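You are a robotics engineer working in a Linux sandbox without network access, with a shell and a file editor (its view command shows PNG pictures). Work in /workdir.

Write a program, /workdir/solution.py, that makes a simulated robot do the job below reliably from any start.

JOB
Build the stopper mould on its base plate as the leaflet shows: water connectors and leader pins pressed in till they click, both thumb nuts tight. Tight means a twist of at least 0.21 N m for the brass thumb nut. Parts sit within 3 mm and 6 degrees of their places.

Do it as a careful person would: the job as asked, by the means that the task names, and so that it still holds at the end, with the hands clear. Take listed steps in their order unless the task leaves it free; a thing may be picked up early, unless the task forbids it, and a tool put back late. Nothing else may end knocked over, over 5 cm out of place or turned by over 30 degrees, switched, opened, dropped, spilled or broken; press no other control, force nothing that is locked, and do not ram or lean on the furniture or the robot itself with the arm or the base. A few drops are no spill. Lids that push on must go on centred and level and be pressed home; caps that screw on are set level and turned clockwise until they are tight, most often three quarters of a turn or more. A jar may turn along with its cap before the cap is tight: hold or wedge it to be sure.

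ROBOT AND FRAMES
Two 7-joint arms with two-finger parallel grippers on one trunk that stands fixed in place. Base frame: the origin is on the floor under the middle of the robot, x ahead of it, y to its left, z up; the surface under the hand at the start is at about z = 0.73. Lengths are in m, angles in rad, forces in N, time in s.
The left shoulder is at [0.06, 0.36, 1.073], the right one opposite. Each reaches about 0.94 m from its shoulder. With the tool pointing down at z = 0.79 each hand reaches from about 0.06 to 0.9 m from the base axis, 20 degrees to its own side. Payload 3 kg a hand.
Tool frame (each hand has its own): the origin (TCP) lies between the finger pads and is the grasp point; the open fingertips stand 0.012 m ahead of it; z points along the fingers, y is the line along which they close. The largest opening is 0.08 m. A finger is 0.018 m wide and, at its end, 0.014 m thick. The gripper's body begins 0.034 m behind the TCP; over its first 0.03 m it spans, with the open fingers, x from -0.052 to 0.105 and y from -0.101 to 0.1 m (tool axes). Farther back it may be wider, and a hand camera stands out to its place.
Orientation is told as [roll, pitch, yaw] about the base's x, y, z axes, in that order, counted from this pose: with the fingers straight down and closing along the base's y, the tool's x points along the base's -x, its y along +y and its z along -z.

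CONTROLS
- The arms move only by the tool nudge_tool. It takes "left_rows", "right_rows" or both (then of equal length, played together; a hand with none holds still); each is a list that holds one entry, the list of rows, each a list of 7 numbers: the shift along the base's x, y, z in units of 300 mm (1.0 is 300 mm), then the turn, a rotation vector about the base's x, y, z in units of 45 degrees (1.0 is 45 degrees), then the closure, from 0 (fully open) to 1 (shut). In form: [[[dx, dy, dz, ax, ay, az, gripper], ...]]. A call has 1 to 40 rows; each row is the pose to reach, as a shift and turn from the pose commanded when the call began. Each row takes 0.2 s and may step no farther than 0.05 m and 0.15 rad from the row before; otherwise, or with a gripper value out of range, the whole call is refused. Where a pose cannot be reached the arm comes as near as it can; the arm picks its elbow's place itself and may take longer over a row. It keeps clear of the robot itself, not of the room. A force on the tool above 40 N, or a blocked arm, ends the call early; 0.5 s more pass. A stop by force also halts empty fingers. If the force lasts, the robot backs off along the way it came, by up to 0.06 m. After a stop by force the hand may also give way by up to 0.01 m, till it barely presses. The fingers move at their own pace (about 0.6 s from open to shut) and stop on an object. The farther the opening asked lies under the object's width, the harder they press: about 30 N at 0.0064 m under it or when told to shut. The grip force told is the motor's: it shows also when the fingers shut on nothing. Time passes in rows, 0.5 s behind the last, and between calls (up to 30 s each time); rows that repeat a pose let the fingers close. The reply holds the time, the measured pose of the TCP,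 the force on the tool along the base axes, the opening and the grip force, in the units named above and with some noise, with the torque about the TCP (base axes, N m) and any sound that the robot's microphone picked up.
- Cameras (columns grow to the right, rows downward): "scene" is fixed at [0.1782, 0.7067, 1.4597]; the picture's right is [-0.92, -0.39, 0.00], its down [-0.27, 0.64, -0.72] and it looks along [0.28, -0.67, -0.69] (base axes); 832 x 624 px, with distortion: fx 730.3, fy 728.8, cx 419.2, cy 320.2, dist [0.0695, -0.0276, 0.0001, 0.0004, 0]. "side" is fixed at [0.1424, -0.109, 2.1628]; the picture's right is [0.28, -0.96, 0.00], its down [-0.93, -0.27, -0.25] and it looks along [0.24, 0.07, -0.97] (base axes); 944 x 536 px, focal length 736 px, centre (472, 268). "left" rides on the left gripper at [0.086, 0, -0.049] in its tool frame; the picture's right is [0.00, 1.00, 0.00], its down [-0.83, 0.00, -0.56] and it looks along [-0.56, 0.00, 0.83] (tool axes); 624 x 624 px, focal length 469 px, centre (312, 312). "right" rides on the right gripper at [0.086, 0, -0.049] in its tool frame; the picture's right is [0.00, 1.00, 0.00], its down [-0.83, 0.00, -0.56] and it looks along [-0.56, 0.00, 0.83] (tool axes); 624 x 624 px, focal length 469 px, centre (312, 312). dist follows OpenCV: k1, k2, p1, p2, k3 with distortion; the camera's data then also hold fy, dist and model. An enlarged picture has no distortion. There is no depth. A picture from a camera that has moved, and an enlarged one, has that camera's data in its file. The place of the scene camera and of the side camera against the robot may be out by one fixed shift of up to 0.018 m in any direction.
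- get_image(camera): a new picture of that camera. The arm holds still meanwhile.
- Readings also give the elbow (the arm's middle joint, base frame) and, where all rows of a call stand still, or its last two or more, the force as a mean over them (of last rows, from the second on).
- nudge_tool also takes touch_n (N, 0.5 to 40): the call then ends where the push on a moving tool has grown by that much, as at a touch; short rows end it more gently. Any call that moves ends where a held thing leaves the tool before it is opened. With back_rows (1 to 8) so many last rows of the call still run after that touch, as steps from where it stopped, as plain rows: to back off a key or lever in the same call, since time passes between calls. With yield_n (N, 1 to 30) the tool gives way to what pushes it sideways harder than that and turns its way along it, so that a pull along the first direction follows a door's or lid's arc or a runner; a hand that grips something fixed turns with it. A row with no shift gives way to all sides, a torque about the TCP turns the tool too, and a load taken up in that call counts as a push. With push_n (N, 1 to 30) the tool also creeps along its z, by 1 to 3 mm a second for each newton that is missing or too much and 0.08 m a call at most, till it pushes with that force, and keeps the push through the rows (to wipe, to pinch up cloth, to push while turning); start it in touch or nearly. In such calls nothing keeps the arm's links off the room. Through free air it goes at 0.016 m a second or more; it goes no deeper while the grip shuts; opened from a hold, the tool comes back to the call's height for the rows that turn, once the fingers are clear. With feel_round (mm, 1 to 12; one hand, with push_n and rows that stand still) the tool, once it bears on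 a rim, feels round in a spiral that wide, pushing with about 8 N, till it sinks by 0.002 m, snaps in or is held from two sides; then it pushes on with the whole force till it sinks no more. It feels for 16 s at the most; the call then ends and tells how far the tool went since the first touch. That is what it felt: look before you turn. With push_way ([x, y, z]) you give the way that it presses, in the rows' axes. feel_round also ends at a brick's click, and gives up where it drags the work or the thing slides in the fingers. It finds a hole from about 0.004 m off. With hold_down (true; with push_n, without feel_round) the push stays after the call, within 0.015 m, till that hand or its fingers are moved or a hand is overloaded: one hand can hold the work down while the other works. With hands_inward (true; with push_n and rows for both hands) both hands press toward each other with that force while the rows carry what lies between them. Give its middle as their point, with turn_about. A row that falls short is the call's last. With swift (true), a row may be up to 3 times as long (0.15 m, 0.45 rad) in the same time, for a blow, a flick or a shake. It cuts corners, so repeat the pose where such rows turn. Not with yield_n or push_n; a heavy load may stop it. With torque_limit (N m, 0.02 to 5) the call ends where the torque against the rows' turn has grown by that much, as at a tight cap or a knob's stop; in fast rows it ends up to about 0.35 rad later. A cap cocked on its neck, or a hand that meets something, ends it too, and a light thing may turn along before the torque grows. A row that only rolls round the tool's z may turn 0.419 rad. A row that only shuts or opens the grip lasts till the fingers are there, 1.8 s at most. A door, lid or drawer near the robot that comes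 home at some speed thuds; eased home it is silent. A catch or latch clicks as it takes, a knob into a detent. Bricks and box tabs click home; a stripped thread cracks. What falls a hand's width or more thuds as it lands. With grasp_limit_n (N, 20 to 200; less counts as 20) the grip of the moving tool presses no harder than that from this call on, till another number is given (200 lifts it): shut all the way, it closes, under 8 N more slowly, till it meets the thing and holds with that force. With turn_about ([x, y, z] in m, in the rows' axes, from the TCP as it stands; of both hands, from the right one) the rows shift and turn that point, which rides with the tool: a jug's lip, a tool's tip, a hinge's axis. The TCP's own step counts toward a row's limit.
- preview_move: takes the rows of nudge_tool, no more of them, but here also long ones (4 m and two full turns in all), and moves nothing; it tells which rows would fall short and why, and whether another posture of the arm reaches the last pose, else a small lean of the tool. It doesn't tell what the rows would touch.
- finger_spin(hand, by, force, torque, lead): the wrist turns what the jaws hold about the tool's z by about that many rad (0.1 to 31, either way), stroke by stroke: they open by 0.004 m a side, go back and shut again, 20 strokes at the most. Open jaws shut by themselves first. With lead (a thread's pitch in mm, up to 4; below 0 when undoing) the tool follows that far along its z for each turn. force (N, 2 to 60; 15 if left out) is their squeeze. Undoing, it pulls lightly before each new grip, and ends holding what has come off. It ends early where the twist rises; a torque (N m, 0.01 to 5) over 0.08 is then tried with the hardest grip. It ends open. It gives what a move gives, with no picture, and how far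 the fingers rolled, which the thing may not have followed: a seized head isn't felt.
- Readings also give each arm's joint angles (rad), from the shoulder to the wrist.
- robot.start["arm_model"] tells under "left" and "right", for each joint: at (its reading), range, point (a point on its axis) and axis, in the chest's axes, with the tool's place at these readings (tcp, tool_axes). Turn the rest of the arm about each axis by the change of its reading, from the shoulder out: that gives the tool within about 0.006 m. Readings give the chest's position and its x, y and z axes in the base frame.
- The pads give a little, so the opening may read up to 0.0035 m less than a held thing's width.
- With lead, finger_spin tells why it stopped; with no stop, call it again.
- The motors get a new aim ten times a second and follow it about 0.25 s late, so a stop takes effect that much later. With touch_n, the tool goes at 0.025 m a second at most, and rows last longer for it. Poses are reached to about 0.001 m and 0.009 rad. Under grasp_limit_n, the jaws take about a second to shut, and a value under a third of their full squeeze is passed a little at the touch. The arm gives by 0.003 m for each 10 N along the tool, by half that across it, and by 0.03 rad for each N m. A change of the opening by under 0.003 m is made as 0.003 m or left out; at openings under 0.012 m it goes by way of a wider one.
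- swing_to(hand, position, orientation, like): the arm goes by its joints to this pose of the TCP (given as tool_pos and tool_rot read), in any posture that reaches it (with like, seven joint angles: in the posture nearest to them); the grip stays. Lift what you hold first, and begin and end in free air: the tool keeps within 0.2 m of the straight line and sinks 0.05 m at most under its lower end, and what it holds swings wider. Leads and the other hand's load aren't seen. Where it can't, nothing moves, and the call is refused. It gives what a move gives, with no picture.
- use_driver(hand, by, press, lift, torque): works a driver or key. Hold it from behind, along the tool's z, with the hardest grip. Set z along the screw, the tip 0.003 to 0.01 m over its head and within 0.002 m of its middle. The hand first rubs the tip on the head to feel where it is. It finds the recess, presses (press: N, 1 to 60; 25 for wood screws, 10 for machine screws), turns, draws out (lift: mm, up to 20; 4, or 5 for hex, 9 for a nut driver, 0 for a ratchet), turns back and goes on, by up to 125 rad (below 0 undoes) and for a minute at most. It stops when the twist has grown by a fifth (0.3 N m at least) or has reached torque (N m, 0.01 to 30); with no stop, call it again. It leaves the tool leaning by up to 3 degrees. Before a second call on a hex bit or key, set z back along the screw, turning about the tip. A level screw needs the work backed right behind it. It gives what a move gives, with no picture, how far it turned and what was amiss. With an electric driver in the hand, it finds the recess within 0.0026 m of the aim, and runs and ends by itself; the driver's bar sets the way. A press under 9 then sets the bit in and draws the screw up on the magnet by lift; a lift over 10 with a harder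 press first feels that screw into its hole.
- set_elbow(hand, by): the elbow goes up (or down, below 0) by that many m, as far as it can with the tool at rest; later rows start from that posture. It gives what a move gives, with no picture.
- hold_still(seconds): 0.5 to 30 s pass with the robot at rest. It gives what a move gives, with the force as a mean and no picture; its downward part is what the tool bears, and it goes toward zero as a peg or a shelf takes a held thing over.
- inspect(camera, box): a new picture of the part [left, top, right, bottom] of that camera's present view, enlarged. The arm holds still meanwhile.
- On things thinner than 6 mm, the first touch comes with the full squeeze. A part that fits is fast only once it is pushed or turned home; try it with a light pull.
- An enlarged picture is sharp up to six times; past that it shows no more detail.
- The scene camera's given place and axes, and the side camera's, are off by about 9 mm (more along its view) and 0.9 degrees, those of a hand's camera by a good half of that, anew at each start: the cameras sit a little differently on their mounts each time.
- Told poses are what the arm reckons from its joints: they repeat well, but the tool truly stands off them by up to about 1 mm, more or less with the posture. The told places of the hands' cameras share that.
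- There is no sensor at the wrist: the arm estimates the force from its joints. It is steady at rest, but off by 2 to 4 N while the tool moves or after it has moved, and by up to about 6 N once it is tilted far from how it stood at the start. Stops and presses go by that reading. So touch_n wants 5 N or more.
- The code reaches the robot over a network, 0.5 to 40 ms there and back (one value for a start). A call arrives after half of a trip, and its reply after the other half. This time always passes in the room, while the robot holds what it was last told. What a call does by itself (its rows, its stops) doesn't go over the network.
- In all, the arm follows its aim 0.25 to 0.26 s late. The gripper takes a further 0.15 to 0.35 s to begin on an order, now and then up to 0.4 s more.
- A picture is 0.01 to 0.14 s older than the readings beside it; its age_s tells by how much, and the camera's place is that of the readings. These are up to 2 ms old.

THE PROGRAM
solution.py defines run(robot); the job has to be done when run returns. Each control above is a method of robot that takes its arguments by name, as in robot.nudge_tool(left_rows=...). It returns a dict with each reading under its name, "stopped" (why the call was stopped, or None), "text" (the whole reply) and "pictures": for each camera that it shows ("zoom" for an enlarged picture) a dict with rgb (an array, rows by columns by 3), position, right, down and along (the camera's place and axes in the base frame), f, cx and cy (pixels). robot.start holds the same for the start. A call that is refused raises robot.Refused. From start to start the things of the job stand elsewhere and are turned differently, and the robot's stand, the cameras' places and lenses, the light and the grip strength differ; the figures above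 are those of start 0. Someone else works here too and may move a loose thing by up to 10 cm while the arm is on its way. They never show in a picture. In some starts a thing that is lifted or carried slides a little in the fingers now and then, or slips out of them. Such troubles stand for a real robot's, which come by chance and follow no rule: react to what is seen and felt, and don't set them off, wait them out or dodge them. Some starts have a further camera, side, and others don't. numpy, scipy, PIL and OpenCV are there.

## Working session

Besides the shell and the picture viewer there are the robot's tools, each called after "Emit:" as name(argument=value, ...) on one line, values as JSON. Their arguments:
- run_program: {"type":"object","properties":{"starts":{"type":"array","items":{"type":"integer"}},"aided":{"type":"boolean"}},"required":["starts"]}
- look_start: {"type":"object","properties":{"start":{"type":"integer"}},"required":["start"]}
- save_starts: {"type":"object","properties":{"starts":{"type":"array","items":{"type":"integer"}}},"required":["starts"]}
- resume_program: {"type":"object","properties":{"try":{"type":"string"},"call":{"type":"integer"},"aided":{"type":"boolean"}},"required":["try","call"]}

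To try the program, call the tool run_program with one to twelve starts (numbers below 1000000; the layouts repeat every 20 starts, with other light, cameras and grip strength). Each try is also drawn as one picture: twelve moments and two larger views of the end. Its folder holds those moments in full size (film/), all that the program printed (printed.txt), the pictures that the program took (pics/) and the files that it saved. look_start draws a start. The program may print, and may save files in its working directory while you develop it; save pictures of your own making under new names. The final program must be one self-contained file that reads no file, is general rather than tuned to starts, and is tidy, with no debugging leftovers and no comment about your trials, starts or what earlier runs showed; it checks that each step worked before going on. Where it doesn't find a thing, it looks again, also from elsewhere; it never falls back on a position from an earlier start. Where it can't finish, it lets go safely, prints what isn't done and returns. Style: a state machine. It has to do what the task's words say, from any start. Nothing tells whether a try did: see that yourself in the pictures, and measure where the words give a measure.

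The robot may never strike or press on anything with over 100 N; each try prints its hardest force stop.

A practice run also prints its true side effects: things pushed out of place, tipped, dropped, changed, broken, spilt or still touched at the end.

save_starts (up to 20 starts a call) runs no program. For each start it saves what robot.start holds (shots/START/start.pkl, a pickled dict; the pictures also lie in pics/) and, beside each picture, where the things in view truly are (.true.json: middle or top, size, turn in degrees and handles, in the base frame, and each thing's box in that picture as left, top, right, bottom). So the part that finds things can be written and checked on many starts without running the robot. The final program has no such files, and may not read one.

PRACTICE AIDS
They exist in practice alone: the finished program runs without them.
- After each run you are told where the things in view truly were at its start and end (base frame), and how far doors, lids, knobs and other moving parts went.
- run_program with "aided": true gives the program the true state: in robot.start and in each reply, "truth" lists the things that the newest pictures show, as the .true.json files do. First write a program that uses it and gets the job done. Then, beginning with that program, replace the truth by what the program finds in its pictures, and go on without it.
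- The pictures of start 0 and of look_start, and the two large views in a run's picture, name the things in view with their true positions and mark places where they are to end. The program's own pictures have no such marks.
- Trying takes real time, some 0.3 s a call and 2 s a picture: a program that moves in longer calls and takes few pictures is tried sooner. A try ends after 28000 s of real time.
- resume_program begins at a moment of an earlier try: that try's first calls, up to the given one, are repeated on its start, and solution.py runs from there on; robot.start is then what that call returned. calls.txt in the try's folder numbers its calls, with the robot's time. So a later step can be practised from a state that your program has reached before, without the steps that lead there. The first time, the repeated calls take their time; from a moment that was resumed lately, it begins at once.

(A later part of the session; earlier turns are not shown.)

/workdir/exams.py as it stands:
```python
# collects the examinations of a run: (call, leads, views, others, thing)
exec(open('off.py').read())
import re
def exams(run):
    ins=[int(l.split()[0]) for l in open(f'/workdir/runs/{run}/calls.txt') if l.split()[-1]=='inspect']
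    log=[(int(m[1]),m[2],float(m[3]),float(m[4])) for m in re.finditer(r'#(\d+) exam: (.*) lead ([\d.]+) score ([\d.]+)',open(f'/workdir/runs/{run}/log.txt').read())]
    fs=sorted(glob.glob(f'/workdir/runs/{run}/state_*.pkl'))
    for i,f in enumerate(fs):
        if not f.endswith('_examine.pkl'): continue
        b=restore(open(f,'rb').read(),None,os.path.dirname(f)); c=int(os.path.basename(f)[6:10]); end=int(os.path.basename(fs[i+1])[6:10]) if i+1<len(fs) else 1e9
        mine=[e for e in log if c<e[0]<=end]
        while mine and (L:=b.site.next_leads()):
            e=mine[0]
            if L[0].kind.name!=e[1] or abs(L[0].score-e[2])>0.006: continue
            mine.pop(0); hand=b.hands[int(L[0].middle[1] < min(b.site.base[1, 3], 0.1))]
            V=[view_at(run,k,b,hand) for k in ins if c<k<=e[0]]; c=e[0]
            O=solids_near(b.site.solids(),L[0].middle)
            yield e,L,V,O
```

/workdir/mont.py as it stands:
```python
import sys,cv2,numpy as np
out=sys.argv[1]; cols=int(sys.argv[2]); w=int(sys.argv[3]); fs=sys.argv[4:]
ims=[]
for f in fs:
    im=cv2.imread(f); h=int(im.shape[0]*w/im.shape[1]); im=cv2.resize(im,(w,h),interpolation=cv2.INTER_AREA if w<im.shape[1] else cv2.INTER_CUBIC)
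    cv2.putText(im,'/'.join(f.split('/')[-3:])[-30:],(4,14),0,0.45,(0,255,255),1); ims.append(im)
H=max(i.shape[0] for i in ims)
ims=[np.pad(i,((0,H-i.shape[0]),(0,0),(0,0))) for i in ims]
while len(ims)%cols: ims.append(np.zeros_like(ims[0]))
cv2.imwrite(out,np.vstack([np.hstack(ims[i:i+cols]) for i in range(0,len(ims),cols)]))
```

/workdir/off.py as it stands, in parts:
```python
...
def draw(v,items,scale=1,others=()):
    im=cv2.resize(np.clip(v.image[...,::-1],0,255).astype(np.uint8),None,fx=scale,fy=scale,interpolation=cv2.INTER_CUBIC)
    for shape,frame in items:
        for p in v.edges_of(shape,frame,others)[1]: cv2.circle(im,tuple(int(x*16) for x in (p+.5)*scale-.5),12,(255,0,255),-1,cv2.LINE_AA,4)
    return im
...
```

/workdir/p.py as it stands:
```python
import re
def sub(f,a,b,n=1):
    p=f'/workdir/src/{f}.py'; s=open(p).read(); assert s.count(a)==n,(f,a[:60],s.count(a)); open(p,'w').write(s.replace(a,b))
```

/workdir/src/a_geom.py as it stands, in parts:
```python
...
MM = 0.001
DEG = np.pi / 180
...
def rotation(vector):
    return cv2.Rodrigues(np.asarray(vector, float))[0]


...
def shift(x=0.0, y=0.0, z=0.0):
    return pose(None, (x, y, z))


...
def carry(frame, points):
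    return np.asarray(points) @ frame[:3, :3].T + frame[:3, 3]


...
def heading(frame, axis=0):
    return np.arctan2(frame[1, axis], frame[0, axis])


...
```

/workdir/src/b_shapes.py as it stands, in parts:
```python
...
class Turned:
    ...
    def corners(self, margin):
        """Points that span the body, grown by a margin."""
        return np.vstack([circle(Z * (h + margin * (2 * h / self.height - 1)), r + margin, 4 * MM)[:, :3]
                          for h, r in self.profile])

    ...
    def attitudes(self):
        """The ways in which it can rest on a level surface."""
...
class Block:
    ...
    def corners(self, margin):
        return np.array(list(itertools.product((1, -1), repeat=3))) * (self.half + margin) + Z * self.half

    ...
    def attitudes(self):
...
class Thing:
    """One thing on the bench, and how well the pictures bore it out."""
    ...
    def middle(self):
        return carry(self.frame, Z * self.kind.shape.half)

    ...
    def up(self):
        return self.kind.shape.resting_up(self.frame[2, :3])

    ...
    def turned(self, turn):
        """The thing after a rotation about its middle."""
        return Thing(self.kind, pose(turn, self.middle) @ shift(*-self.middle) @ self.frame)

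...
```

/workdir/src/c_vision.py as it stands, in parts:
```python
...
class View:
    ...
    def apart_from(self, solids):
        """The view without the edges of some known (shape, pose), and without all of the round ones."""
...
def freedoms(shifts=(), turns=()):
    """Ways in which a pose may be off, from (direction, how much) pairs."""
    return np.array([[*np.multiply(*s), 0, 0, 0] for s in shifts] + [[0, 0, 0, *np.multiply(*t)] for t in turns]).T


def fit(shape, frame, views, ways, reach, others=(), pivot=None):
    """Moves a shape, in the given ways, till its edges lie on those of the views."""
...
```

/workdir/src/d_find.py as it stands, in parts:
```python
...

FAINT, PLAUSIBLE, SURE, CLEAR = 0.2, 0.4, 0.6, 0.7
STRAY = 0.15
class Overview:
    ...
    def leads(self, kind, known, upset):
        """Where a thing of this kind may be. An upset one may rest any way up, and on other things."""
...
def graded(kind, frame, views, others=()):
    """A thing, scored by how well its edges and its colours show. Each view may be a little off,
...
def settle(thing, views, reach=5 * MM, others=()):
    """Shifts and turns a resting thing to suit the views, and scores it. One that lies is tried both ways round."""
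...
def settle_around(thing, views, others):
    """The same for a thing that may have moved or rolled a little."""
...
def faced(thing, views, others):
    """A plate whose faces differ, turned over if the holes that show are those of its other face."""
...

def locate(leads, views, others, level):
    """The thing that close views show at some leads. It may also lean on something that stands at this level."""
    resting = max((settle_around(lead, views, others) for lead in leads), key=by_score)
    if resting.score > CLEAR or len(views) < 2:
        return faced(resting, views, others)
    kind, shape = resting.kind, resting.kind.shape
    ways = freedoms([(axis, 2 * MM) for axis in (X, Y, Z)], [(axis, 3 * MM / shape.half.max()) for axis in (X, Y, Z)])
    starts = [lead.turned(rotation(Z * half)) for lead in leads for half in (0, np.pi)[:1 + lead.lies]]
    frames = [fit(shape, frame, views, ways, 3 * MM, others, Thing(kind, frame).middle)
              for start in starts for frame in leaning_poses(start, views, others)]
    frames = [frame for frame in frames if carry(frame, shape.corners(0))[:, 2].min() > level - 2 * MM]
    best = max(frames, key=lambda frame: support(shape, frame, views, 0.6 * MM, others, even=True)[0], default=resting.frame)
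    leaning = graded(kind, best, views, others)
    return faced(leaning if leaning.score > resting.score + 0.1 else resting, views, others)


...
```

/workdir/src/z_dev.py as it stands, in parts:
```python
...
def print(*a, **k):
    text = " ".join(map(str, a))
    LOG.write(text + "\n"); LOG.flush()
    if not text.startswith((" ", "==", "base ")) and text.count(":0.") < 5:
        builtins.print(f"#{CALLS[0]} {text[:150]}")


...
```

View /workdir/v/m1.png

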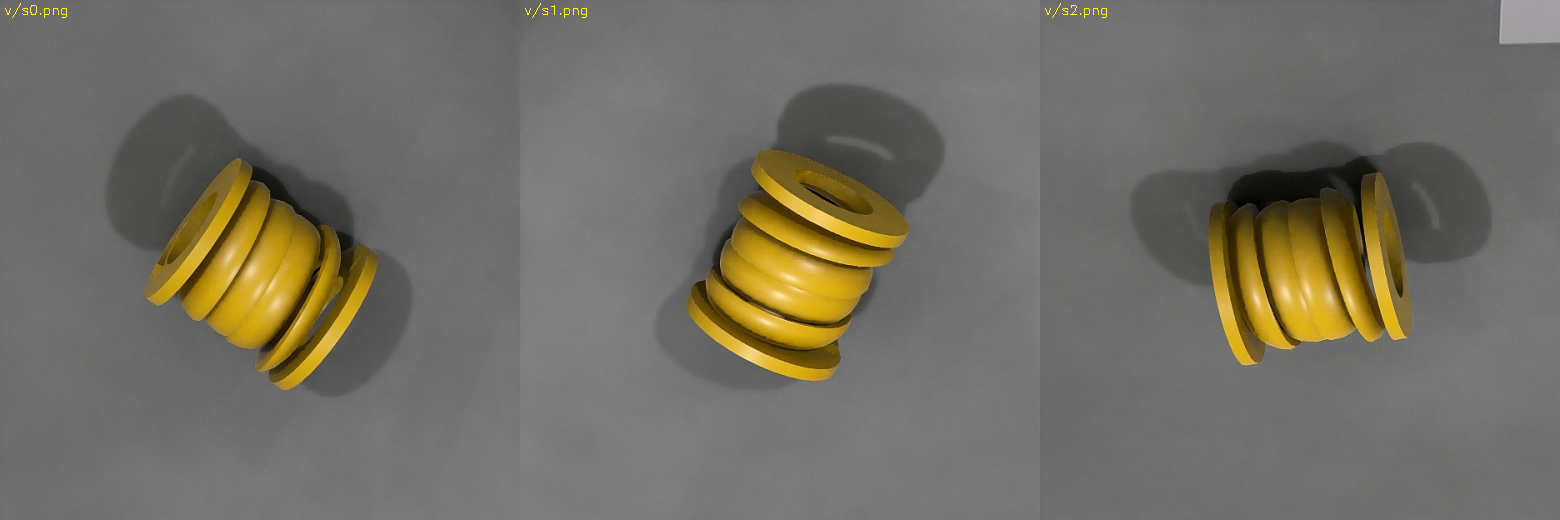

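```bash
cd /workdir; cat > /tmp/a.py <<'E'
exec(open('exams.py').read())
ims=[]
for e,L,V,O in exams('028_start37'):
    if e[0]!=319: continue
    pickle.dump((L[1].frame,L[0].frame),open('/tmp/l.pkl','wb'))
    for l in L:
        t=settle_around(l,V,O); print('lead',l.up,heading(l.frame,2)/DEG,'->',t.score,heading(t.frame,2)/DEG,t.middle*1e3)
        if l.lies:
            for v in V: ims.append(draw(v,[(t.kind.shape,t.frame)]))
    best=[]
    for a in range(0,180,15):
        t=settle(L[1].turned(rotation(Z*a*DEG)),V,4*MM,O); best.append(t); print(a,round(t.score,2),round(heading(t.frame,2)/DEG),(t.middle*1e3).round(1))
    t=max(best,key=by_score)
    ways = freedoms([(axis, 2 * MM) for axis in (X, Y, Z)], [(axis, 0.1) for axis in (X, Y, Z)])
    f=fit(t.kind.shape,t.frame,V,ways,3*MM,O,t.middle); g=graded(t.kind,f,V,O); print('free',g.score,g.middle*1e3,g.frame[2,:3])
    for v in V: ims.append(draw(v,[(t.kind.shape,f)]))
    break
for i,im in enumerate(ims): cv2.imwrite(f'v/s{i}.png',im[130:500,130:500])
E
python3 /tmp/a.py; python3 mont.py v/m1.png 3 520 v/s[0-5].png
```

```text
lead [0. 0. 1.] 0.0 -> 0.5201671874408057 0.0 [565.34  74.31 741.25]
lead [-1.  0.  0.] -166.2087169928807 -> 0.4626056018570694 -169.16244075595205 [566.15  74.27 741.5 ]
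0 0.45 -169 [566.   74.4 741.5]
15 0.43 -158 [566.1  74.7 741.5]
30 0.32 -143 [566.3  73.9 741.5]
45 0.31 -122 [567.6  73.9 741.5]
60 0.43 -98 [566.   75.2 741.5]
75 0.73 -79 [566.5  74.9 741.5]
90 0.82 -76 [566.8  75.3 741.5]
105 0.76 -74 [566.7  75.  741.5]
120 0.41 -53 [565.9  75.5 741.5]
135 0.29 -30 [566.7  75.5 741.5]
150 0.41 -6 [565.3  74.5 741.5]
165 0.47 3 [565.8  75.2 741.5]
free 0.8179686589309114 [567.33  75.2  739.96] [-1. -0. -0.]
```

View /workdir/v/m1.png

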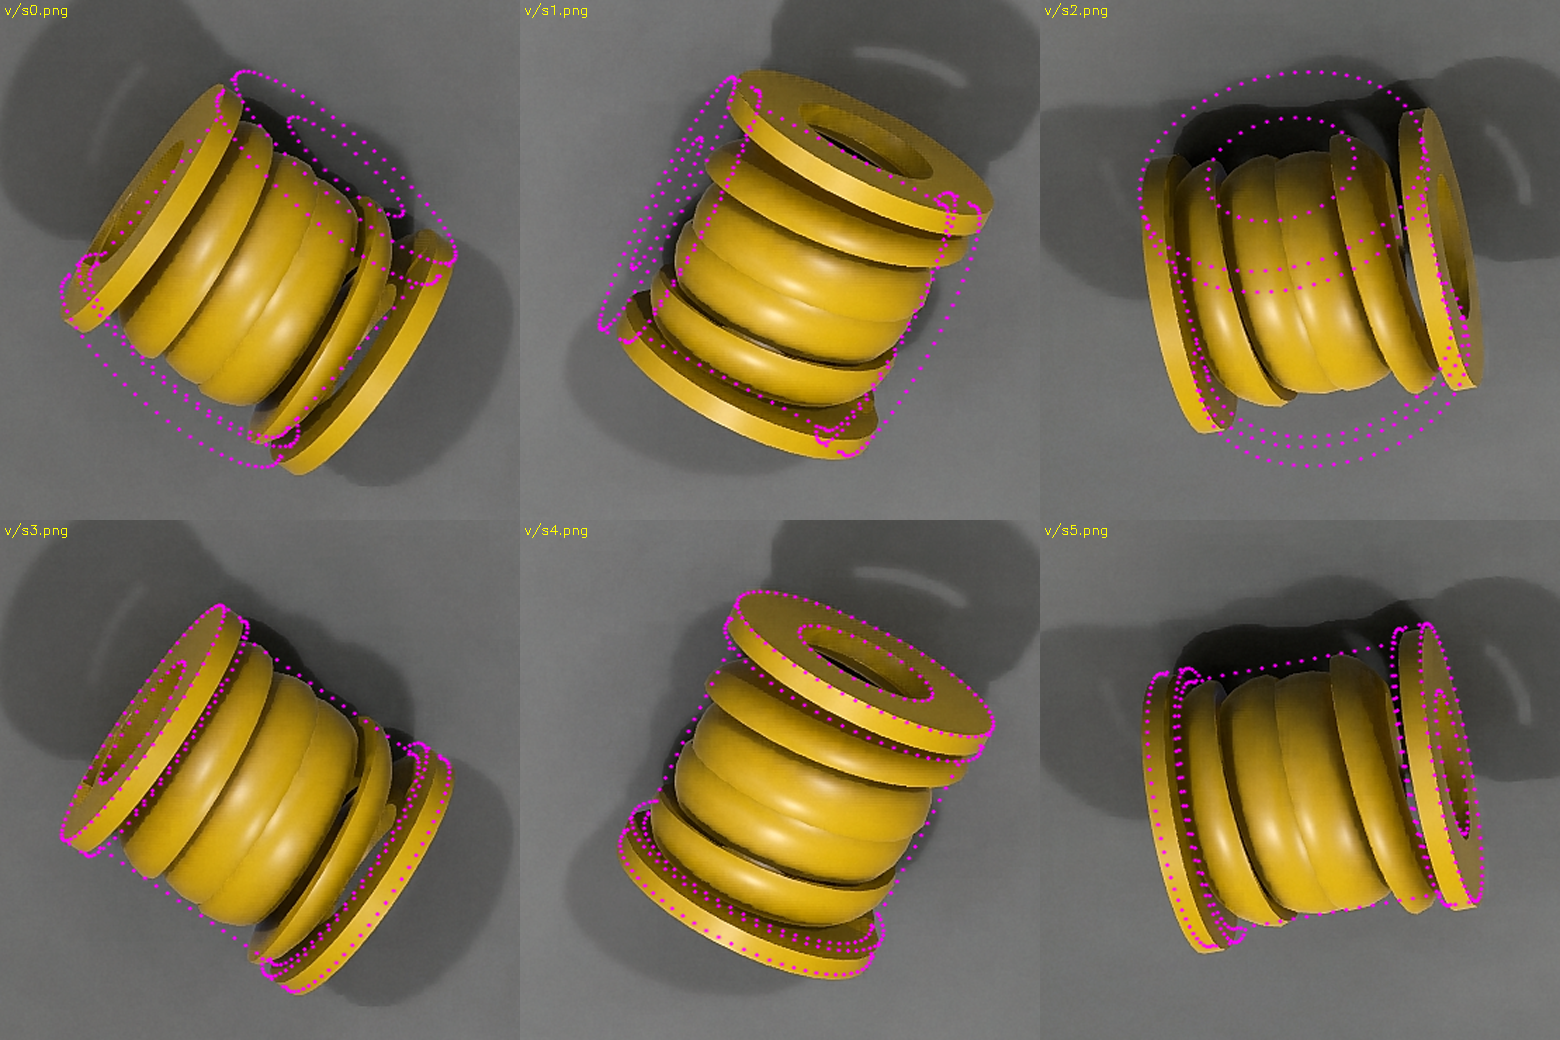

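```bash
cd /workdir; cp -r src src_v3; cat > /tmp/pp.py <<'E'
exec(open('p.py').read())
sub('src/d_find.py','''def locate(leads, views, others, level):
    """The thing that close views show at some leads. It may also lean on something that stands at this level."""
    resting = max((settle_around(lead, views, others) for lead in leads), key=by_score)
    if resting.score > CLEAR or len(views) < 2:
        return faced(resting, views, others)
''','''def tumbled(thing):
    """A thing in all the attitudes and headings in which it may rest at its spot."""
    shape = thing.kind.shape
    spot = shift(*thing.middle[:2], carry(thing.frame, shape.corners(0))[:, 2].min())
    starts = [Thing(thing.kind, spot @ rest) for rest in shape.attitudes().values()]
    return [start.turned(rotation(Z * yaw)) for start in starts for yaw in np.arange(8 if start.has_heading else 1) * np.pi / 8]


def locate(leads, views, others, level):
    """The thing that close views show at some leads. It may also lean on something that stands at this level."""
    resting = max((settle_around(lead, views, others) for lead in leads), key=by_score)
    if FAINT < resting.score < BEYOND_DOUBT and resting.kind.shape.half.max() < 0.03:
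        other = max((settle(start, views, 4 * MM, others) for start in tumbled(resting)), key=by_score)
        if other.score > resting.score + 0.03:
            resting = settle_around(other, views, others)
    if resting.score > CLEAR or len(views) < 2:
        return faced(resting, views, others)
''')
sub('src/d_find.py','FAINT, PLAUSIBLE, SURE, CLEAR = 0.2, 0.4, 0.6, 0.7','FAINT, PLAUSIBLE, SURE, CLEAR, BEYOND_DOUBT = 0.2, 0.4, 0.6, 0.7, 0.8')
E
python3 /tmp/pp.py
cat > /tmp/a.py <<'E'
exec(open('exams.py').read())
run=sys.argv[1]
for e,L,V,O in exams(run):
    if not 0.2<e[3]<0.8: continue
    V=[v.apart_from(O) for v in V]
    t0=time.time(); r=max((settle_around(l,V,O) for l in L),key=by_score); t1=time.time()
    t=locate(L,V,O,0.7292); print(run,e,f'rest {r.score:.2f} up {r.up[2]:.1f} -> {t.score:.2f} up {t.frame[2,2]:.2f} d {np.linalg.norm(t.middle-r.middle)*1e3:.1f} {time.time()-t1:.1f}s', '  <<<' if t.score>r.score+0.02 else '',flush=True)
E
nproc; ls -d runs/02[678]_* | sed 's/runs.//' | xargs -P 4 -I{} sh -c 'timeout 550 python3 /tmp/a.py {} > /tmp/ex_{}.txt 2>&1' & sleep 570; cat /tmp/ex_02*.txt | grep -c . ; cat /tmp/ex_02*.txt | grep "<<<\|Error"
```

```text
2
123
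FileNotFoundError: [Errno 2] No such file or directory: '/workdir/runs/026_start21/calls.txt'
FileNotFoundError: [Errno 2] No such file or directory: '/workdir/runs/026_start23/calls.txt'
FileNotFoundError: [Errno 2] No such file or directory: '/workdir/runs/026_start25/calls.txt'
FileNotFoundError: [Errno 2] No such file or directory: '/workdir/runs/026_start26/calls.txt'
FileNotFoundError: [Errno 2] No such file or directory: '/workdir/runs/026_start28/calls.txt'
FileNotFoundError: [Errno 2] No such file or directory: '/workdir/runs/026_start36/calls.txt'
FileNotFoundError: [Errno 2] No such file or directory: '/workdir/runs/026_start39/calls.txt'
027_start25 (1039, 'copper core', 0.22, 0.24) rest 0.12 up -0.1 -> 0.24 up 0.26 d 27.3 5.6s   <<<
027_start28 (511, 'silver core plate', 1.0, 0.32) rest 0.08 up 1.0 -> 0.32 up 1.00 d 31.8 2.1s   <<<
027_start29 (266, 'ejector pin', 1.0, 0.41) rest 0.29 up -0.0 -> 0.41 up 0.59 d 21.0 5.0s   <<<
027_start29 (274, 'ejector pin', 0.4, 0.25) rest 0.25 up -0.0 -> 0.41 up 0.13 d 43.9 7.6s   <<<
027_start29 (280, 'ejector pin', 0.38, 0.4) rest 0.26 up -0.0 -> 0.40 up 0.17 d 20.2 5.9s   <<<Traceback (most recent call last):
  File "/tmp/pp.py", line 2, in <module>
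    sub('src/d_find.py','''def locate(leads, views, others, level):
    ~~~^^^^^^^^^^^^^^^^^^^^^^^^^^^^^^^^^^^^^^^^^^^^^^^^^^^^^^^^^^^^
        """The thing that close views show at some leads. It may also lean on something that stands at this level."""
        ^^^^^^^^^^^^^^^^^^^^^^^^^^^^^^^^^^^^^^^^^^^^^^^^^^^^^^^^^^^^^^^^^^^^^^^^^^^^^^^^^^^^^^^^^^^^^^^^^^^^^^^^^^^^^
    ...<19 lines>...
            return faced(resting, views, others)
            ^^^^^^^^^^^^^^^^^^^^^^^^^^^^^^^^^^^^
    ''')
    ^^^^
  File "<string>", line 3, in sub
FileNotFoundError: [Errno 2] No such file or directory: '/workdir/src/src/d_find.py.py'
```

```bash
cd /workdir; pkill -f /tmp/a.py; pkill xargs; cat p.py; sed -i "s#'src/d_find.py'#'d_find'#g" /tmp/pp.py; python3 /tmp/pp.py; grep -c tumbled src/d_find.py; mkdir -p /tmp/old; mv /tmp/ex_02*.txt /tmp/old/; (ls runs/02[678]_*/calls.txt | cut -d/ -f2 | sort -r | xargs -P 2 -I{} sh -c 'python3 /tmp/a.py {} > /tmp/ex_{}.txt 2>&1') > /dev/null 2>&1 &
sleep 1; sed -n 200,520p /workdir/src/f_plan.py
```

```text
import re
def sub(f,a,b,n=1):
    p=f'/workdir/src/{f}.py'; s=open(p).read(); assert s.count(a)==n,(f,a[:60],s.count(a)); open(p,'w').write(s.replace(a,b))
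2
            if lead.score > (SURE if not upset or lead.kind not in PARTS else 1):
                self.admit(lead)
        for rack, pocket in itertools.product([thing for thing in self.things if thing.kind is PIN_RACK], PIN_POCKETS):
            pin = settle(Thing(EJECTOR_PIN, rack.frame @ pocket), views, 2 * MM, [(rack.kind.shape, rack.frame)])
            if pin.score > PLAUSIBLE:
                self.admit(pin)
            elif pin.score > FAINT:
                self.leads.append(Thing(EJECTOR_PIN, pin.frame, SURE))
        self.leads += blocks + [lead for kind in kinds if isinstance(kind.shape, Turned) and self.lacks(kind)
                                for lead in overview.leads(kind, self.known, upset)]

    def next_leads(self):
        """Takes the likeliest lead off the list, with the others at that spot. Spots that drew a blank come later."""
        self.leads = sorted((lead for lead in self.leads if self.wants(lead)),
                            key=lambda lead: -lead.score * self.trust(lead) * 0.6 ** sum(map(lead.matches, self.blanks)))
        same = [lead for lead in self.leads if lead.matches(self.leads[0])]
        self.leads = [lead for lead in self.leads if lead not in same]
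        return same[:3]

    def base_in(self, view, step, frame):
        """The base plate's pose as one view has it; the step's part at its pose is in the way."""
        ways = freedoms([(X, MM), (Y, MM), (Z, 0.5 * MM)], [(Z, 0.003)])
        return fit(self.assembly, self.base, [view], ways, 2 * MM, [(step.kind.shape, frame)],
                   carry(self.base, step.place[:3, 3]))

    def seating(self, step, view):
        """The step's part as a view shows it on its guides, and its height above its place."""
        shape = step.kind.shape
        base = self.base_in(view, step, self.base @ step.place)
        others = [(member, base @ frame) for member, frame in self.assembly.members]
        seat = base @ step.place

        def merit(frame):
            return support(shape, frame, [view], 0.5 * MM, others)[0] - 0.05 * (frame[2, 3] - seat[2, 3] > 2 * MM)

        ways = freedoms([(X, 0.3 * MM), (Y, 0.3 * MM), (Z, MM)], [(X, 0.02), (Y, 0.02), (Z, 0.01)])
        found = max((fit(shape, seat @ shift(z=rise * MM), [view], ways, 2 * MM, others)
                     for rise in range(0, int(step.mouth - step.z) + 3, 3)), key=merit)
        dev_view("check", view, [(shape, found)], f"score {merit(found):.2f} shift {(found[:3, 3] - seat[:3, 3]) * 1e3} tilt {gap(found, seat)[1] / DEG:.1f} base {(seat - self.base @ step.place)[:3, 3] * 1e3}", others)  # DEV
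        frame = faced(Thing(step.kind, found), [view], others).frame
        return Thing(step.kind, self.base @ inverse(base) @ frame, merit(frame)), found[2, 3] - seat[2, 3]

    def add_clutter(self, points):
        """Takes in points seen on other things, with the columns under them."""
        cell = 8 * MM
        columns = [points[points[:, 2] > self.level + drop] - Z * drop for drop in np.arange(0, 0.1, cell)]
        self.clutter = np.unique(np.rint(np.vstack([self.clutter, *columns]) / cell), axis=0) * cell

    @contextlib.contextmanager
    def risking(self, hand, tool):
        """Notes a hand's pose as a setback, unless what is done there goes well."""
        self.setbacks.append((hand, tool))
        yield
        self.setbacks.pop()

    def penalty(self, hand, tool):
        """What speaks against a hand's pose, after troubles at that spot."""
        gaps = [gap(tool, failed) for each, failed in self.setbacks if each is hand]
        return sum(1.5 + 3 * (angle < 0.25) for distance, angle in gaps if distance < 0.03)

    def cloud(self, *without, step=None):
        solids = self.solids(*without, step=step)
        return np.vstack([self.clutter] + [carry(frame, shape.surface()) for shape, frame in solids])

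    def cruise(self, start, end, hang=0.0):
        """The height at which the tool passes over everything between two poses."""
        cloud = self.cloud()
        a, way = start[:2, 3], end[:2, 3] - start[:2, 3]
        along = np.clip((cloud[:, :2] - a) @ way / (way @ way + 1e-9), 0, 1)
        near = np.linalg.norm(cloud[:, :2] - a - along[:, None] * way, axis=1) < 0.16
        return max(cloud[near, 2].max(initial=0) + 0.05 + hang, self.level + CRUISE)

    def free_spots(self, thing, avoid=None):
        """Roomy poses among the parts for a thing, the best first, and if asked well away from another."""
        shape, straight = thing.kind.shape, thing.straightened().frame
        foot = np.r_[thing.middle[:2], carry(straight, shape.corners(0))[:, 2].min()]
        spots = np.array(list(itertools.product(*map(np.arange, self.area.min(axis=0), self.area.max(axis=0), (0.015, 0.015)))))
        limits = np.array([cv2.pointPolygonTest(self.area, spot, True) for spot in spots]) - shape.half.max() / 2
        if avoid is not None:
            limits = np.minimum(limits, np.linalg.norm(spots - avoid.middle[:2], axis=1) - 0.15)
        spots, limits = spots[limits > 0], limits[limits > 0]
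        taken = cKDTree(np.unique(self.cloud(thing)[:, :2].round(2), axis=0))
        options = []
        for yaw in np.arange(8 if thing.lies else 4 if thing.has_heading else 1) * np.pi / 4:
            turned = spin(Z, yaw) @ shift(*-foot) @ straight
            covered = np.unique(carry(turned, shape.surface())[:, :2].round(2), axis=0)
            space = np.minimum(taken.query(spots[:, None] + covered)[0].min(axis=1, initial=0.05), limits + 0.01)
            merits = (space - 0.06 * np.linalg.norm(spots - thing.middle[:2], axis=1)
                      - 0.12 * np.maximum(self.base[0, 3] - 0.05 - spots[:, 0], 0))
            chosen = []
            for i in np.argsort(-merits):
                if space[i] > 0.01 and len(chosen) < 4 and all(np.linalg.norm(spots[i] - spots[k]) > 0.05 for k in chosen):
                    chosen.append(i)
            options += [(merits[i], shift(*spots[i], self.level) @ turned) for i in chosen]
        return [frame for _, frame in sorted(options, key=lambda option: -option[0])]


class Planner:
    """Chooses hands, holds and postures that keep clear of everything on the site."""

    def __init__(self, site, hands):
        self.site, self.hands, self.accessible = site, hands, []
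        self.body = np.vstack([carry(shift(*hand.arm.points[0, :2], 0.7), ARM_BASE.surface()[::15]) for hand in hands]
                              + [carry(shift(0.1, 0, 0.7), PLATFORM_EDGE.surface()[::9])])

    def stances(self, kind, hold, frame, cloud, rises=(0.0,), alike=True):
        """For each hand the best stance at a part, if need be some way above its pose."""
        cloud = np.vstack([cloud, self.body])
        cloud = cloud[np.linalg.norm(cloud[:, :2] - frame[:2, 3], axis=1) < 0.24]
        best = {}
        for twin in twins(kind, frame) if alike else [frame]:
            for rise in rises:
                tool = shift(z=rise) @ twin @ hold.tool
                body, fingers = room(tool, hold.opening, cloud)
                if np.all(np.minimum((body, fingers), lowest_corners(tool, hold.opening) - self.site.level) > (3 * MM, 0.5 * MM)):
                    break
            else:
                continue
            cost = rise / (10 * MM) + 2 * max(1 - body / (15 * MM), 0) + 3 * max(1 - fingers / (5 * MM), 0)
            for hand in self.hands:
                if hand in best and best[hand].cost <= cost:
                    continue
                posture = hand.arm.solve(tool)
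                if (posture is None or hand.arm.room(posture, cloud) < 0.015
                        or hand.arm.follow(raised(tool, self.site.level + CRUISE + 0.04), posture) is None):
                    continue
                total = cost + 2 * hand.arm.strain(posture) + self.site.penalty(hand, tool)
                if hand not in best or total < best[hand].cost:
                    best[hand] = Stance(hand, hold, shift(z=rise) @ twin, posture, total)
        return best

    def placings(self, step, hold, cloud):
        """The stances that bring a part to its place, or so far onto its guides that it slides down them."""
        rises = np.arange(0, step.mouth - step.z - 6 if step.finish == "lay" else 0, 2) * MM
        return self.stances(step.kind, hold, self.site.base @ step.place, cloud, rises if len(rises) else (0.0,))

    def direct(self, thing, step, cloud):
        """The stances for taking an upright part and placing it with the same hand."""
        best, lowest = None, np.inf
        for hold in holds(thing):
            if hold.cost + 1.5 > lowest:
                break
            takings = self.stances(thing.kind, hold, thing.frame, cloud)
            placings = self.placings(step, hold, cloud) if takings else {}
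            for hand in takings.keys() & placings.keys():
                cost = hold.cost + takings[hand].cost + placings[hand].cost
                if cost < lowest:
                    best, lowest = (takings[hand], placings[hand]), cost
        return best, lowest

    def via_handover(self, thing, step, cloud):
        """The stances for taking a part with one hand and placing it with the other."""
        best, lowest, placings = None, np.inf, {}
        upright = [hold for hold in holds(Thing(thing.kind, pose())) if hold.tool[2, 2] < -0.999]
        for hold in holds(thing, True):
            if hold.cost + 1.5 > lowest:
                break
            for taking in self.stances(thing.kind, hold, thing.frame, cloud).values():
                other = next((other for other in upright if meeting_turn(thing.kind, hold, other) is not None), None)
                if other is not None and other not in placings:
                    placings[other] = self.placings(step, other, cloud)
                for placing in placings.get(other, {}).values():
                    cost = 1 + hold.cost + other.cost + taking.cost + placing.cost
                    if placing.hand is not taking.hand and cost < lowest:
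                        best, lowest = (taking, placing), cost
        return best, lowest

    def meeting(self, giver, giving, taker, taking):
        """The pose of a part at which two hands hold it with ease; their tools are given in its frame."""
        apart = unit(giving[:3, 2] - taking[:3, 2])
        options = []
        for roll in np.arange(12) * np.pi / 6:
            frame = (shift(0.45, 0, self.site.level + 0.28) @ spin(Y, roll)
                     @ pose(align(apart, -giver.sign * Y)) @ shift(*-giving[:3, 3]))
            tools = frame @ giving, frame @ taking
            postures = [hand.arm.solve(tool) if tool[2, 2] < 0.1 else None for hand, tool in zip((giver, taker), tools)]
            if all(posture is not None for posture in postures):
                options.append((giver.arm.strain(postures[0]) + taker.arm.strain(postures[1]), frame))
        if not options:
            raise Trouble("the hands cannot meet")
        return min(options, key=lambda option: option[0])[1]

    def plan(self, thing, without=None):
        """The stances for taking and for placing a thing when its turn comes, or None, and their cost."""
        step = self.site.step_for(thing.kind)
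        cloud = self.site.cloud(without or thing, step=step)
        return self.direct(thing, step, cloud) if thing.stands else self.via_handover(thing, step, cloud)

    def resting(self, thing, hold, hand, avoid=None):
        """The stance that sets a held thing down on a free spot where it is easy to take again."""
        cloud, options = self.site.cloud(thing), []
        for frame in self.site.free_spots(thing, avoid):
            stance = self.stances(thing.kind, hold, frame, cloud).get(hand)
            again, cost = self.plan(Thing(thing.kind, frame), thing) if stance else (None, None)
            options += [(stance.cost + cost, stance)] if again else []
            if len(options) == 4:
                break
        return min(options, key=lambda option: option[0])[1] if options else None

    def inward(self, thing, stance):
        """A round part that drops near the bench's edge may roll off it, so it is kept low till it is beside the mould.

        Returns the tool's poses for that; none where the part is safe or the way is not clear."""
        site, hand, shape = self.site, stance.hand, thing.kind.shape
        ahead, across = site.base[:2, 3] - thing.middle[:2]
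        if isinstance(shape, Block) or ahead < 0.05 or site.slab.encloses(thing.middle * [1, 1, 0] + Z * site.level, MM):
            return []
        side = hand.sign if abs(across) < 0.1 else -np.sign(across)
        way = np.array([ahead, across + side * max(abs(across), 0.24), 0])
        cloud = np.vstack([site.cloud(thing), self.body])
        cloud = cloud[np.linalg.norm((cloud - thing.middle - way / 2)[:, :2], axis=1) < np.linalg.norm(way) / 2 + 0.15]
        swept = np.vstack([cloud - way * share for share in np.linspace(0, 1, 20)])
        under = swept[np.linalg.norm((swept - thing.middle)[:, :2], axis=1) < shape.half.max() + 0.02, 2]
        for rise in np.arange(under.max(initial=site.level + 0.028) + 0.012 - site.level, 0.12, 0.01):
            tools = [shift(*way * share + Z * rise) @ stance.tool for share in (0, 0.5, 1)]
            if min(room(tools[0], stance.hold.width, swept)) > 0.012:
                postures = [hand.arm.follow(tool, stance.posture) for tool in tools]
                return tools[::2] if all(posture is not None and hand.arm.strain(posture) < 3 for posture in postures) else []
        return []

    def takings(self, thing, cloud):
        """A few of the best stances for taking a thing anyhow."""
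        found = []
        for hold in holds(thing):
            if len(found) >= 3 and hold.cost + 1 > found[2].cost + found[2].hold.cost:
                break
            found += self.stances(thing.kind, hold, thing.frame, cloud).values()
            found.sort(key=lambda stance: stance.cost + stance.hold.cost)
        return found[:3]

    def aside(self, thing, avoid=None):
        """The stances for moving a thing to a better spot, or None."""
        for taking in self.takings(thing, self.site.cloud(thing)):
            placing = self.resting(thing, taking.hold, taking.hand, avoid)
            if placing is not None:
                return taking, placing
        return None

    def shoving(self, thing):
        """The stance of shut fingers behind a thing, and the way to push it to where it can be taken; or None."""
        site, shape = self.site, thing.kind.shape
        cloud, surface = site.cloud(thing), carry(thing.frame, shape.surface())
        others = [other for other in site.known if other is not thing]
        clutter = cKDTree(site.clutter)
        yaw = heading(thing.frame, 2 if isinstance(shape, Turned) else 0)
        ways = [spin(Z, yaw + (turn + skew) * DEG)[:3, 0] for skew in (0, 5, -5, 12, -12)
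                for turn in ((0, 180) if isinstance(shape, Turned) else (0, 180, 90, 270))]
        for distance in np.arange(0.02, 0.17, 0.02):
            ways = [way for way in ways if clutter.query(surface + way * distance)[0].min() > 4 * MM
                    and cv2.pointPolygonTest(site.area, (thing.middle + way * distance)[:2], True) > -0.03
                    and not any(other.encloses(surface + way * distance, -1.5 * MM).any() for other in others)]
            for way in ways:
                stance = self.behind(thing, way, distance, cloud)
                if stance and all(self.takings(Thing(thing.kind, shift(*way * (distance + more)) @ thing.frame), cloud)
                                  for more in (-0.012, 0, 0.012)):
                    return stance, way * (distance + SHOVE_GAP)
        return None

    def behind(self, thing, way, distance, cloud):
        """The best stance from which shut fingers have a clear run to push a thing along, or None."""
        surface = carry(thing.frame, thing.kind.shape.surface())
        rear = surface[surface @ way < (surface @ way).min() + 5 * MM].mean(axis=0)
        rear = np.r_[(rear - way * ((rear - surface) @ way).max())[:2], self.site.level + FINGERTIP + TIP_ROOM]
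        swept = np.vstack([cloud - way * moved for moved in np.linspace(0, distance + SHOVE_GAP, 6)])
        found = []
        for quarter, aside in itertools.product(range(4), (0, 4, -4, 8, -8)):
            place = rear - way * (SHOVE_GAP + (9, 14)[quarter % 2] * MM) + np.cross(Z, way) * aside * MM
            tool = tool_down(place, np.arctan2(way[1], way[0]) + quarter * np.pi / 2)
            hold = Hold(inverse(thing.frame) @ tool, 0.0, abs(aside) / 4, 0.0)
            found += self.stances(thing.kind, hold, thing.frame, swept, alike=False).values()
        return min(found, key=lambda stance: stance.cost + stance.hold.cost, default=None)

    def tapping(self, thing, step):
        """The best stance from which shut fingers press on the high end of a plate cocked on its guides, or None."""
        shape, cloud = thing.kind.shape, self.site.cloud()
        spots = np.array([(x, y, 0) for x in np.linspace(-1, 1, 7) for y in (-1, 0, 1)]) * (shape.half - 9 * MM) + Z * shape.height
        heights = carry(thing.frame, spots)[:, 2]
        found = []
        for spot, height in itertools.compress(zip(spots, heights), heights > heights.mean()):
            for quarter, lean in itertools.product(range(4), LEANS[LEANS >= 0]):
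                tool = tool_down(spot + Z * 9 * MM * np.sin(lean), quarter * np.pi / 2, lean) @ shift(z=-FINGERTIP)
                cost = (heights.max() - height) / MM + abs(spot[1]) / (10 * MM) + lean / (12 * DEG)
                found += self.stances(thing.kind, Hold(tool, 0.0, cost, 0.0), self.site.base @ step.place, cloud, alike=False).values()
        return min(found, key=lambda stance: stance.cost + stance.hold.cost, default=None)

    def foresight(self):
        """A part that the growing mould would shut in, with the stances for moving it away; or None."""
        site = self.site
        parts = [thing for thing in site.things if thing.kind in PARTS]
        for thing in parts:
            step = site.step_for(thing.kind)
            if step is STEPS[len(site.built)] or thing in self.accessible or not site.slab.encloses(thing.middle, 0.12):
                continue
            if self.takings(thing, site.cloud(*parts, step=step)):
                self.accessible.append(thing)
            elif stances := self.aside(thing):
                return thing, stances
        return None

    def clearing(self, things):
        """What to move first so that one of these things can be put in: itself, or a part in its way.

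        Returns that thing and its stances, or None."""
        for thing in things:
            stances = self.aside(thing)
            if stances is not None:
                return thing, stances
        pairs = [(np.linalg.norm(carry(other.frame, other.kind.shape.surface()) - thing.middle, axis=1).min(), thing, other)
                 for thing in things for other in self.site.things
                 if other is not thing and other.kind in PARTS and other.kind is not EJECTOR_PIN]
        for distance, thing, other in sorted(pairs, key=lambda pair: pair[0]):
            stances = self.aside(other, thing) if distance < 0.12 else None
            if stances is not None:
                return other, stances
        return None
```

```bash
cd /workdir; cat src/e_hand.py; sed -n 1,20p src/a_geom.py
```

```text
# ---------------------------------------------------------------- hands

CAMERA = pose(rotation(Y * -34.26 * DEG) @ rotation(Z * 90 * DEG), (0.0859, 0, -0.0485))
WIDEST = 0.08
FINGERTIP = 12 * MM
FINGER = Block((23, 27, 47))
BODY_BOXES = np.array([[(-21, -102, -50), (21, 102, -34)], [(-32, -103, -115), (32, 103, -44)],
                       [(-53, -18, -115), (-27, 18, -47)], [(75, -14, -90), (114, 14, -49)],
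                       [(32, -14, -115), (85, 14, -72)], [(-60, -60, -300), (60, 60, -108)]]) * MM
FINGER_BOXES = np.array([[(-9, 0, 5), (9, 15, 12)], [(-9.5, 0, -5), (9.5, 18, 5)],
                         [(-10, 0, -18), (10, 22, -5)], [(-11, 0, -34), (11, 27, -18)]]) * MM


class Trouble(Exception):
    """A step did not go as it should."""


def hand_boxes(opening):
    """The hand as boxes in the tool's frame, each given by two opposite corners."""
    finger = FINGER_BOXES + Y * opening / 2
    return np.vstack([BODY_BOXES, finger, finger * [1, -1, 1]])


def lowest_corners(tool, opening):
    """The heights of the lowest corner of the hand's body, and of its fingers."""
    heights = tool[2, 3] + (hand_boxes(opening) * tool[2, :3]).min(axis=1).sum(axis=1)
    return np.array([heights[:len(BODY_BOXES)].min(), heights[len(BODY_BOXES):].min()])


def raised(frame, height):
    return shift(z=max(height - frame[2, 3], 0)) @ frame


def camera_at(place, yaw, lean):
    """The tool's pose that brings its camera to a place."""
    tool = tool_down((0, 0, 0), yaw, lean)
    return shift(*place - (tool @ CAMERA)[:3, 3]) @ tool


def looking_at(target, distance, yaw, lean):
    """The tool's pose whose camera faces a target from a distance."""
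    return camera_at(target - distance * (tool_down((0, 0, 0), yaw, lean) @ CAMERA)[:3, 2], yaw, lean)


class Hand:
    """One arm with its gripper and camera. 'aim' is the pose last commanded, 'tool' the measured one."""

    def __init__(self, robot, side):
        self.robot, self.side = robot, side
        self.sign = 1 if side == "left" else -1
        self.arm = Kinematics(robot.start["arm_model"][side], np.array(robot.start["chest position"]))
        self.home = tool_down((0.40, 0.62 * self.sign, 1.1))
        self.mount, self.white = pose(), None
        self.note(robot.start)
        self.aim, self.opening = self.tool, WIDEST

    def note(self, reply):
        def reading(name):
            return np.array(reply[f"{self.side}_{name}"])

        self.reply = reply
        self.tool = pose(Rotation.from_euler("xyz", reading("tool_rot")).as_matrix(), reading("tool_pos")) @ DOWNWARD
        self.joints, self.force, self.width = reading("joint angles"), reading("force"), float(reading("grip_width"))

    def arrive(self, reply, goal):
        """Takes in the reply to a move and tells whether it got there."""
        self.note(reply)
        distance, angle = gap(self.tool, goal)
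        self.aim = self.tool if reply["stopped"] else goal
        return not reply["stopped"] and distance < 4 * MM and angle < 0.06

    def glide(self, goal, stride=0.04, pause=0, **options):
        """Moves straight to a pose, by rows of a given length."""
        distance, angle = gap(goal, self.aim)
        count = int(min(np.ceil(max(distance / stride, angle / 0.12, 1)), 40 - pause))
        move = np.r_[(goal[:3, 3] - self.aim[:3, 3]) / 0.3,
                     rotation_vector(goal[:3, :3] @ self.aim[:3, :3].T) / (np.pi / 4)]
        rows = [[*(move * min(row / count, 1)).tolist(), float(1 - self.opening / WIDEST)]
                for row in range(1, count + pause + 1)]
        return self.arrive(self.robot.nudge_tool(**{f"{self.side}_rows": [rows]}, **options), goal)

    def move(self, goal, **options):
        """Moves through free air, where the tool stands just as it is commanded."""
        for _ in range(2):
            if self.glide(goal, **options):
                return
            self.aim = self.tool
            if self.reply["stopped"]:
                break
        raise Trouble(f"the {self.side} hand was held up ({self.reply['stopped'] or 'out of reach'})")

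    def ease(self):
        """Takes the load off the tool by commanding it to where it is."""
        if gap(self.aim, self.tool)[0] > MM:
            self.glide(self.tool, stride=5 * MM)

    def back_off(self, way):
        """Draws away from a contact."""
        self.ease()
        self.glide(shift(*way) @ self.aim, stride=0.01)
        self.aim = self.tool

    def grip(self, opening):
        self.opening = min(opening, WIDEST)
        self.glide(self.aim, pause=1)

    def withdraw(self):
        """Eases the fingers off whatever they touch and draws them back."""
        if gap(self.aim, self.home)[0] > 0.01:
            self.grip(max(self.opening, self.width + 0.008))
            self.back_off(-0.07 * self.tool[:3, 2])

    def twirl(self, angle, torque, pitch):
        """Screws on what lies between the fingers, and returns how far they rolled."""
        self.note(self.robot.finger_spin(hand=self.side, by=float(angle), force=15, torque=torque, lead=pitch / MM))
        self.aim, self.opening = self.tool, self.width
        return self.reply["fingers rolled"]

    def swing(self, goal, posture=None, retry=True):
        """Goes to a pose by the joints, through free air; where that is refused, straight for half of the way."""
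        posture = self.arm.solve(goal) if posture is None else self.arm.follow(goal, posture)
        if posture is None:
            raise Trouble(f"the {self.side} arm has no posture for a pose")
        orientation = Rotation.from_matrix((goal @ DOWNWARD)[:3, :3]).as_euler("xyz")
        try:
            reply = self.robot.swing_to(hand=self.side, position=goal[:3, 3].tolist(),
                                        orientation=orientation.tolist(), like=posture.tolist())
        except self.robot.Refused as refusal:
            if not retry:
                raise Trouble(f"the {self.side} arm could not swing ({refusal})") from refusal
            halfway = self.arm.forward((self.joints + posture) / 2)[0]
            self.move(pose(halfway[:3, :3], (self.aim[:3, 3] + goal[:3, 3]) / 2))
            self.swing(goal, posture, retry=False)
            return
        if not self.arrive(reply, goal):
            self.aim = self.tool
            raise Trouble(f"the {self.side} arm's swing was cut short ({reply['stopped']})")

    def picture(self, target=None, radius=None):
        """A picture as it comes, enlarged around a target if one is given."""
        if target is None:
            return self.robot.get_image(camera=self.side)["pictures"][self.side]
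        local = carry(inverse(self.tool @ CAMERA @ self.mount), target)
        half = np.clip(469 * radius / local[2], 60, 311)
        middle = np.clip(312 + 469 * local[:2] / local[2], half, 624 - half)
        box = np.r_[middle - half, middle + half].astype(int).tolist()
        return self.robot.inspect(camera=self.side, box=box)["pictures"]["zoom"]

    def look(self, target=None, radius=None):
        picture = self.picture(target, radius)
        if self.white is None:
            pixels = picture["rgb"][:450].reshape(-1, 3) + 1.0
            self.white = np.median(pixels / pixels.mean(axis=1, keepdims=True), axis=0)
        fingers = [(FINGER, self.tool @ shift(0, side * (self.width / 2 + FINGER.half[1] + MM), -34 * MM))
                   for side in (1, -1)]
        return View(picture, self.mount, self.white, fingers)
"""Builds the stopper mould on its base plate, following the leaflet.

Lengths are in metres unless a name or comment says mm; poses are 4 x 4 matrices.
"""
import contextlib
import copy
import functools
import itertools
from dataclasses import dataclass

import cv2
import numpy as np
from scipy.optimize import least_squares
from scipy.spatial import cKDTree
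from scipy.spatial.transform import Rotation

MM = 0.001
DEG = np.pi / 180
X, Y, Z = np.eye(3)
```

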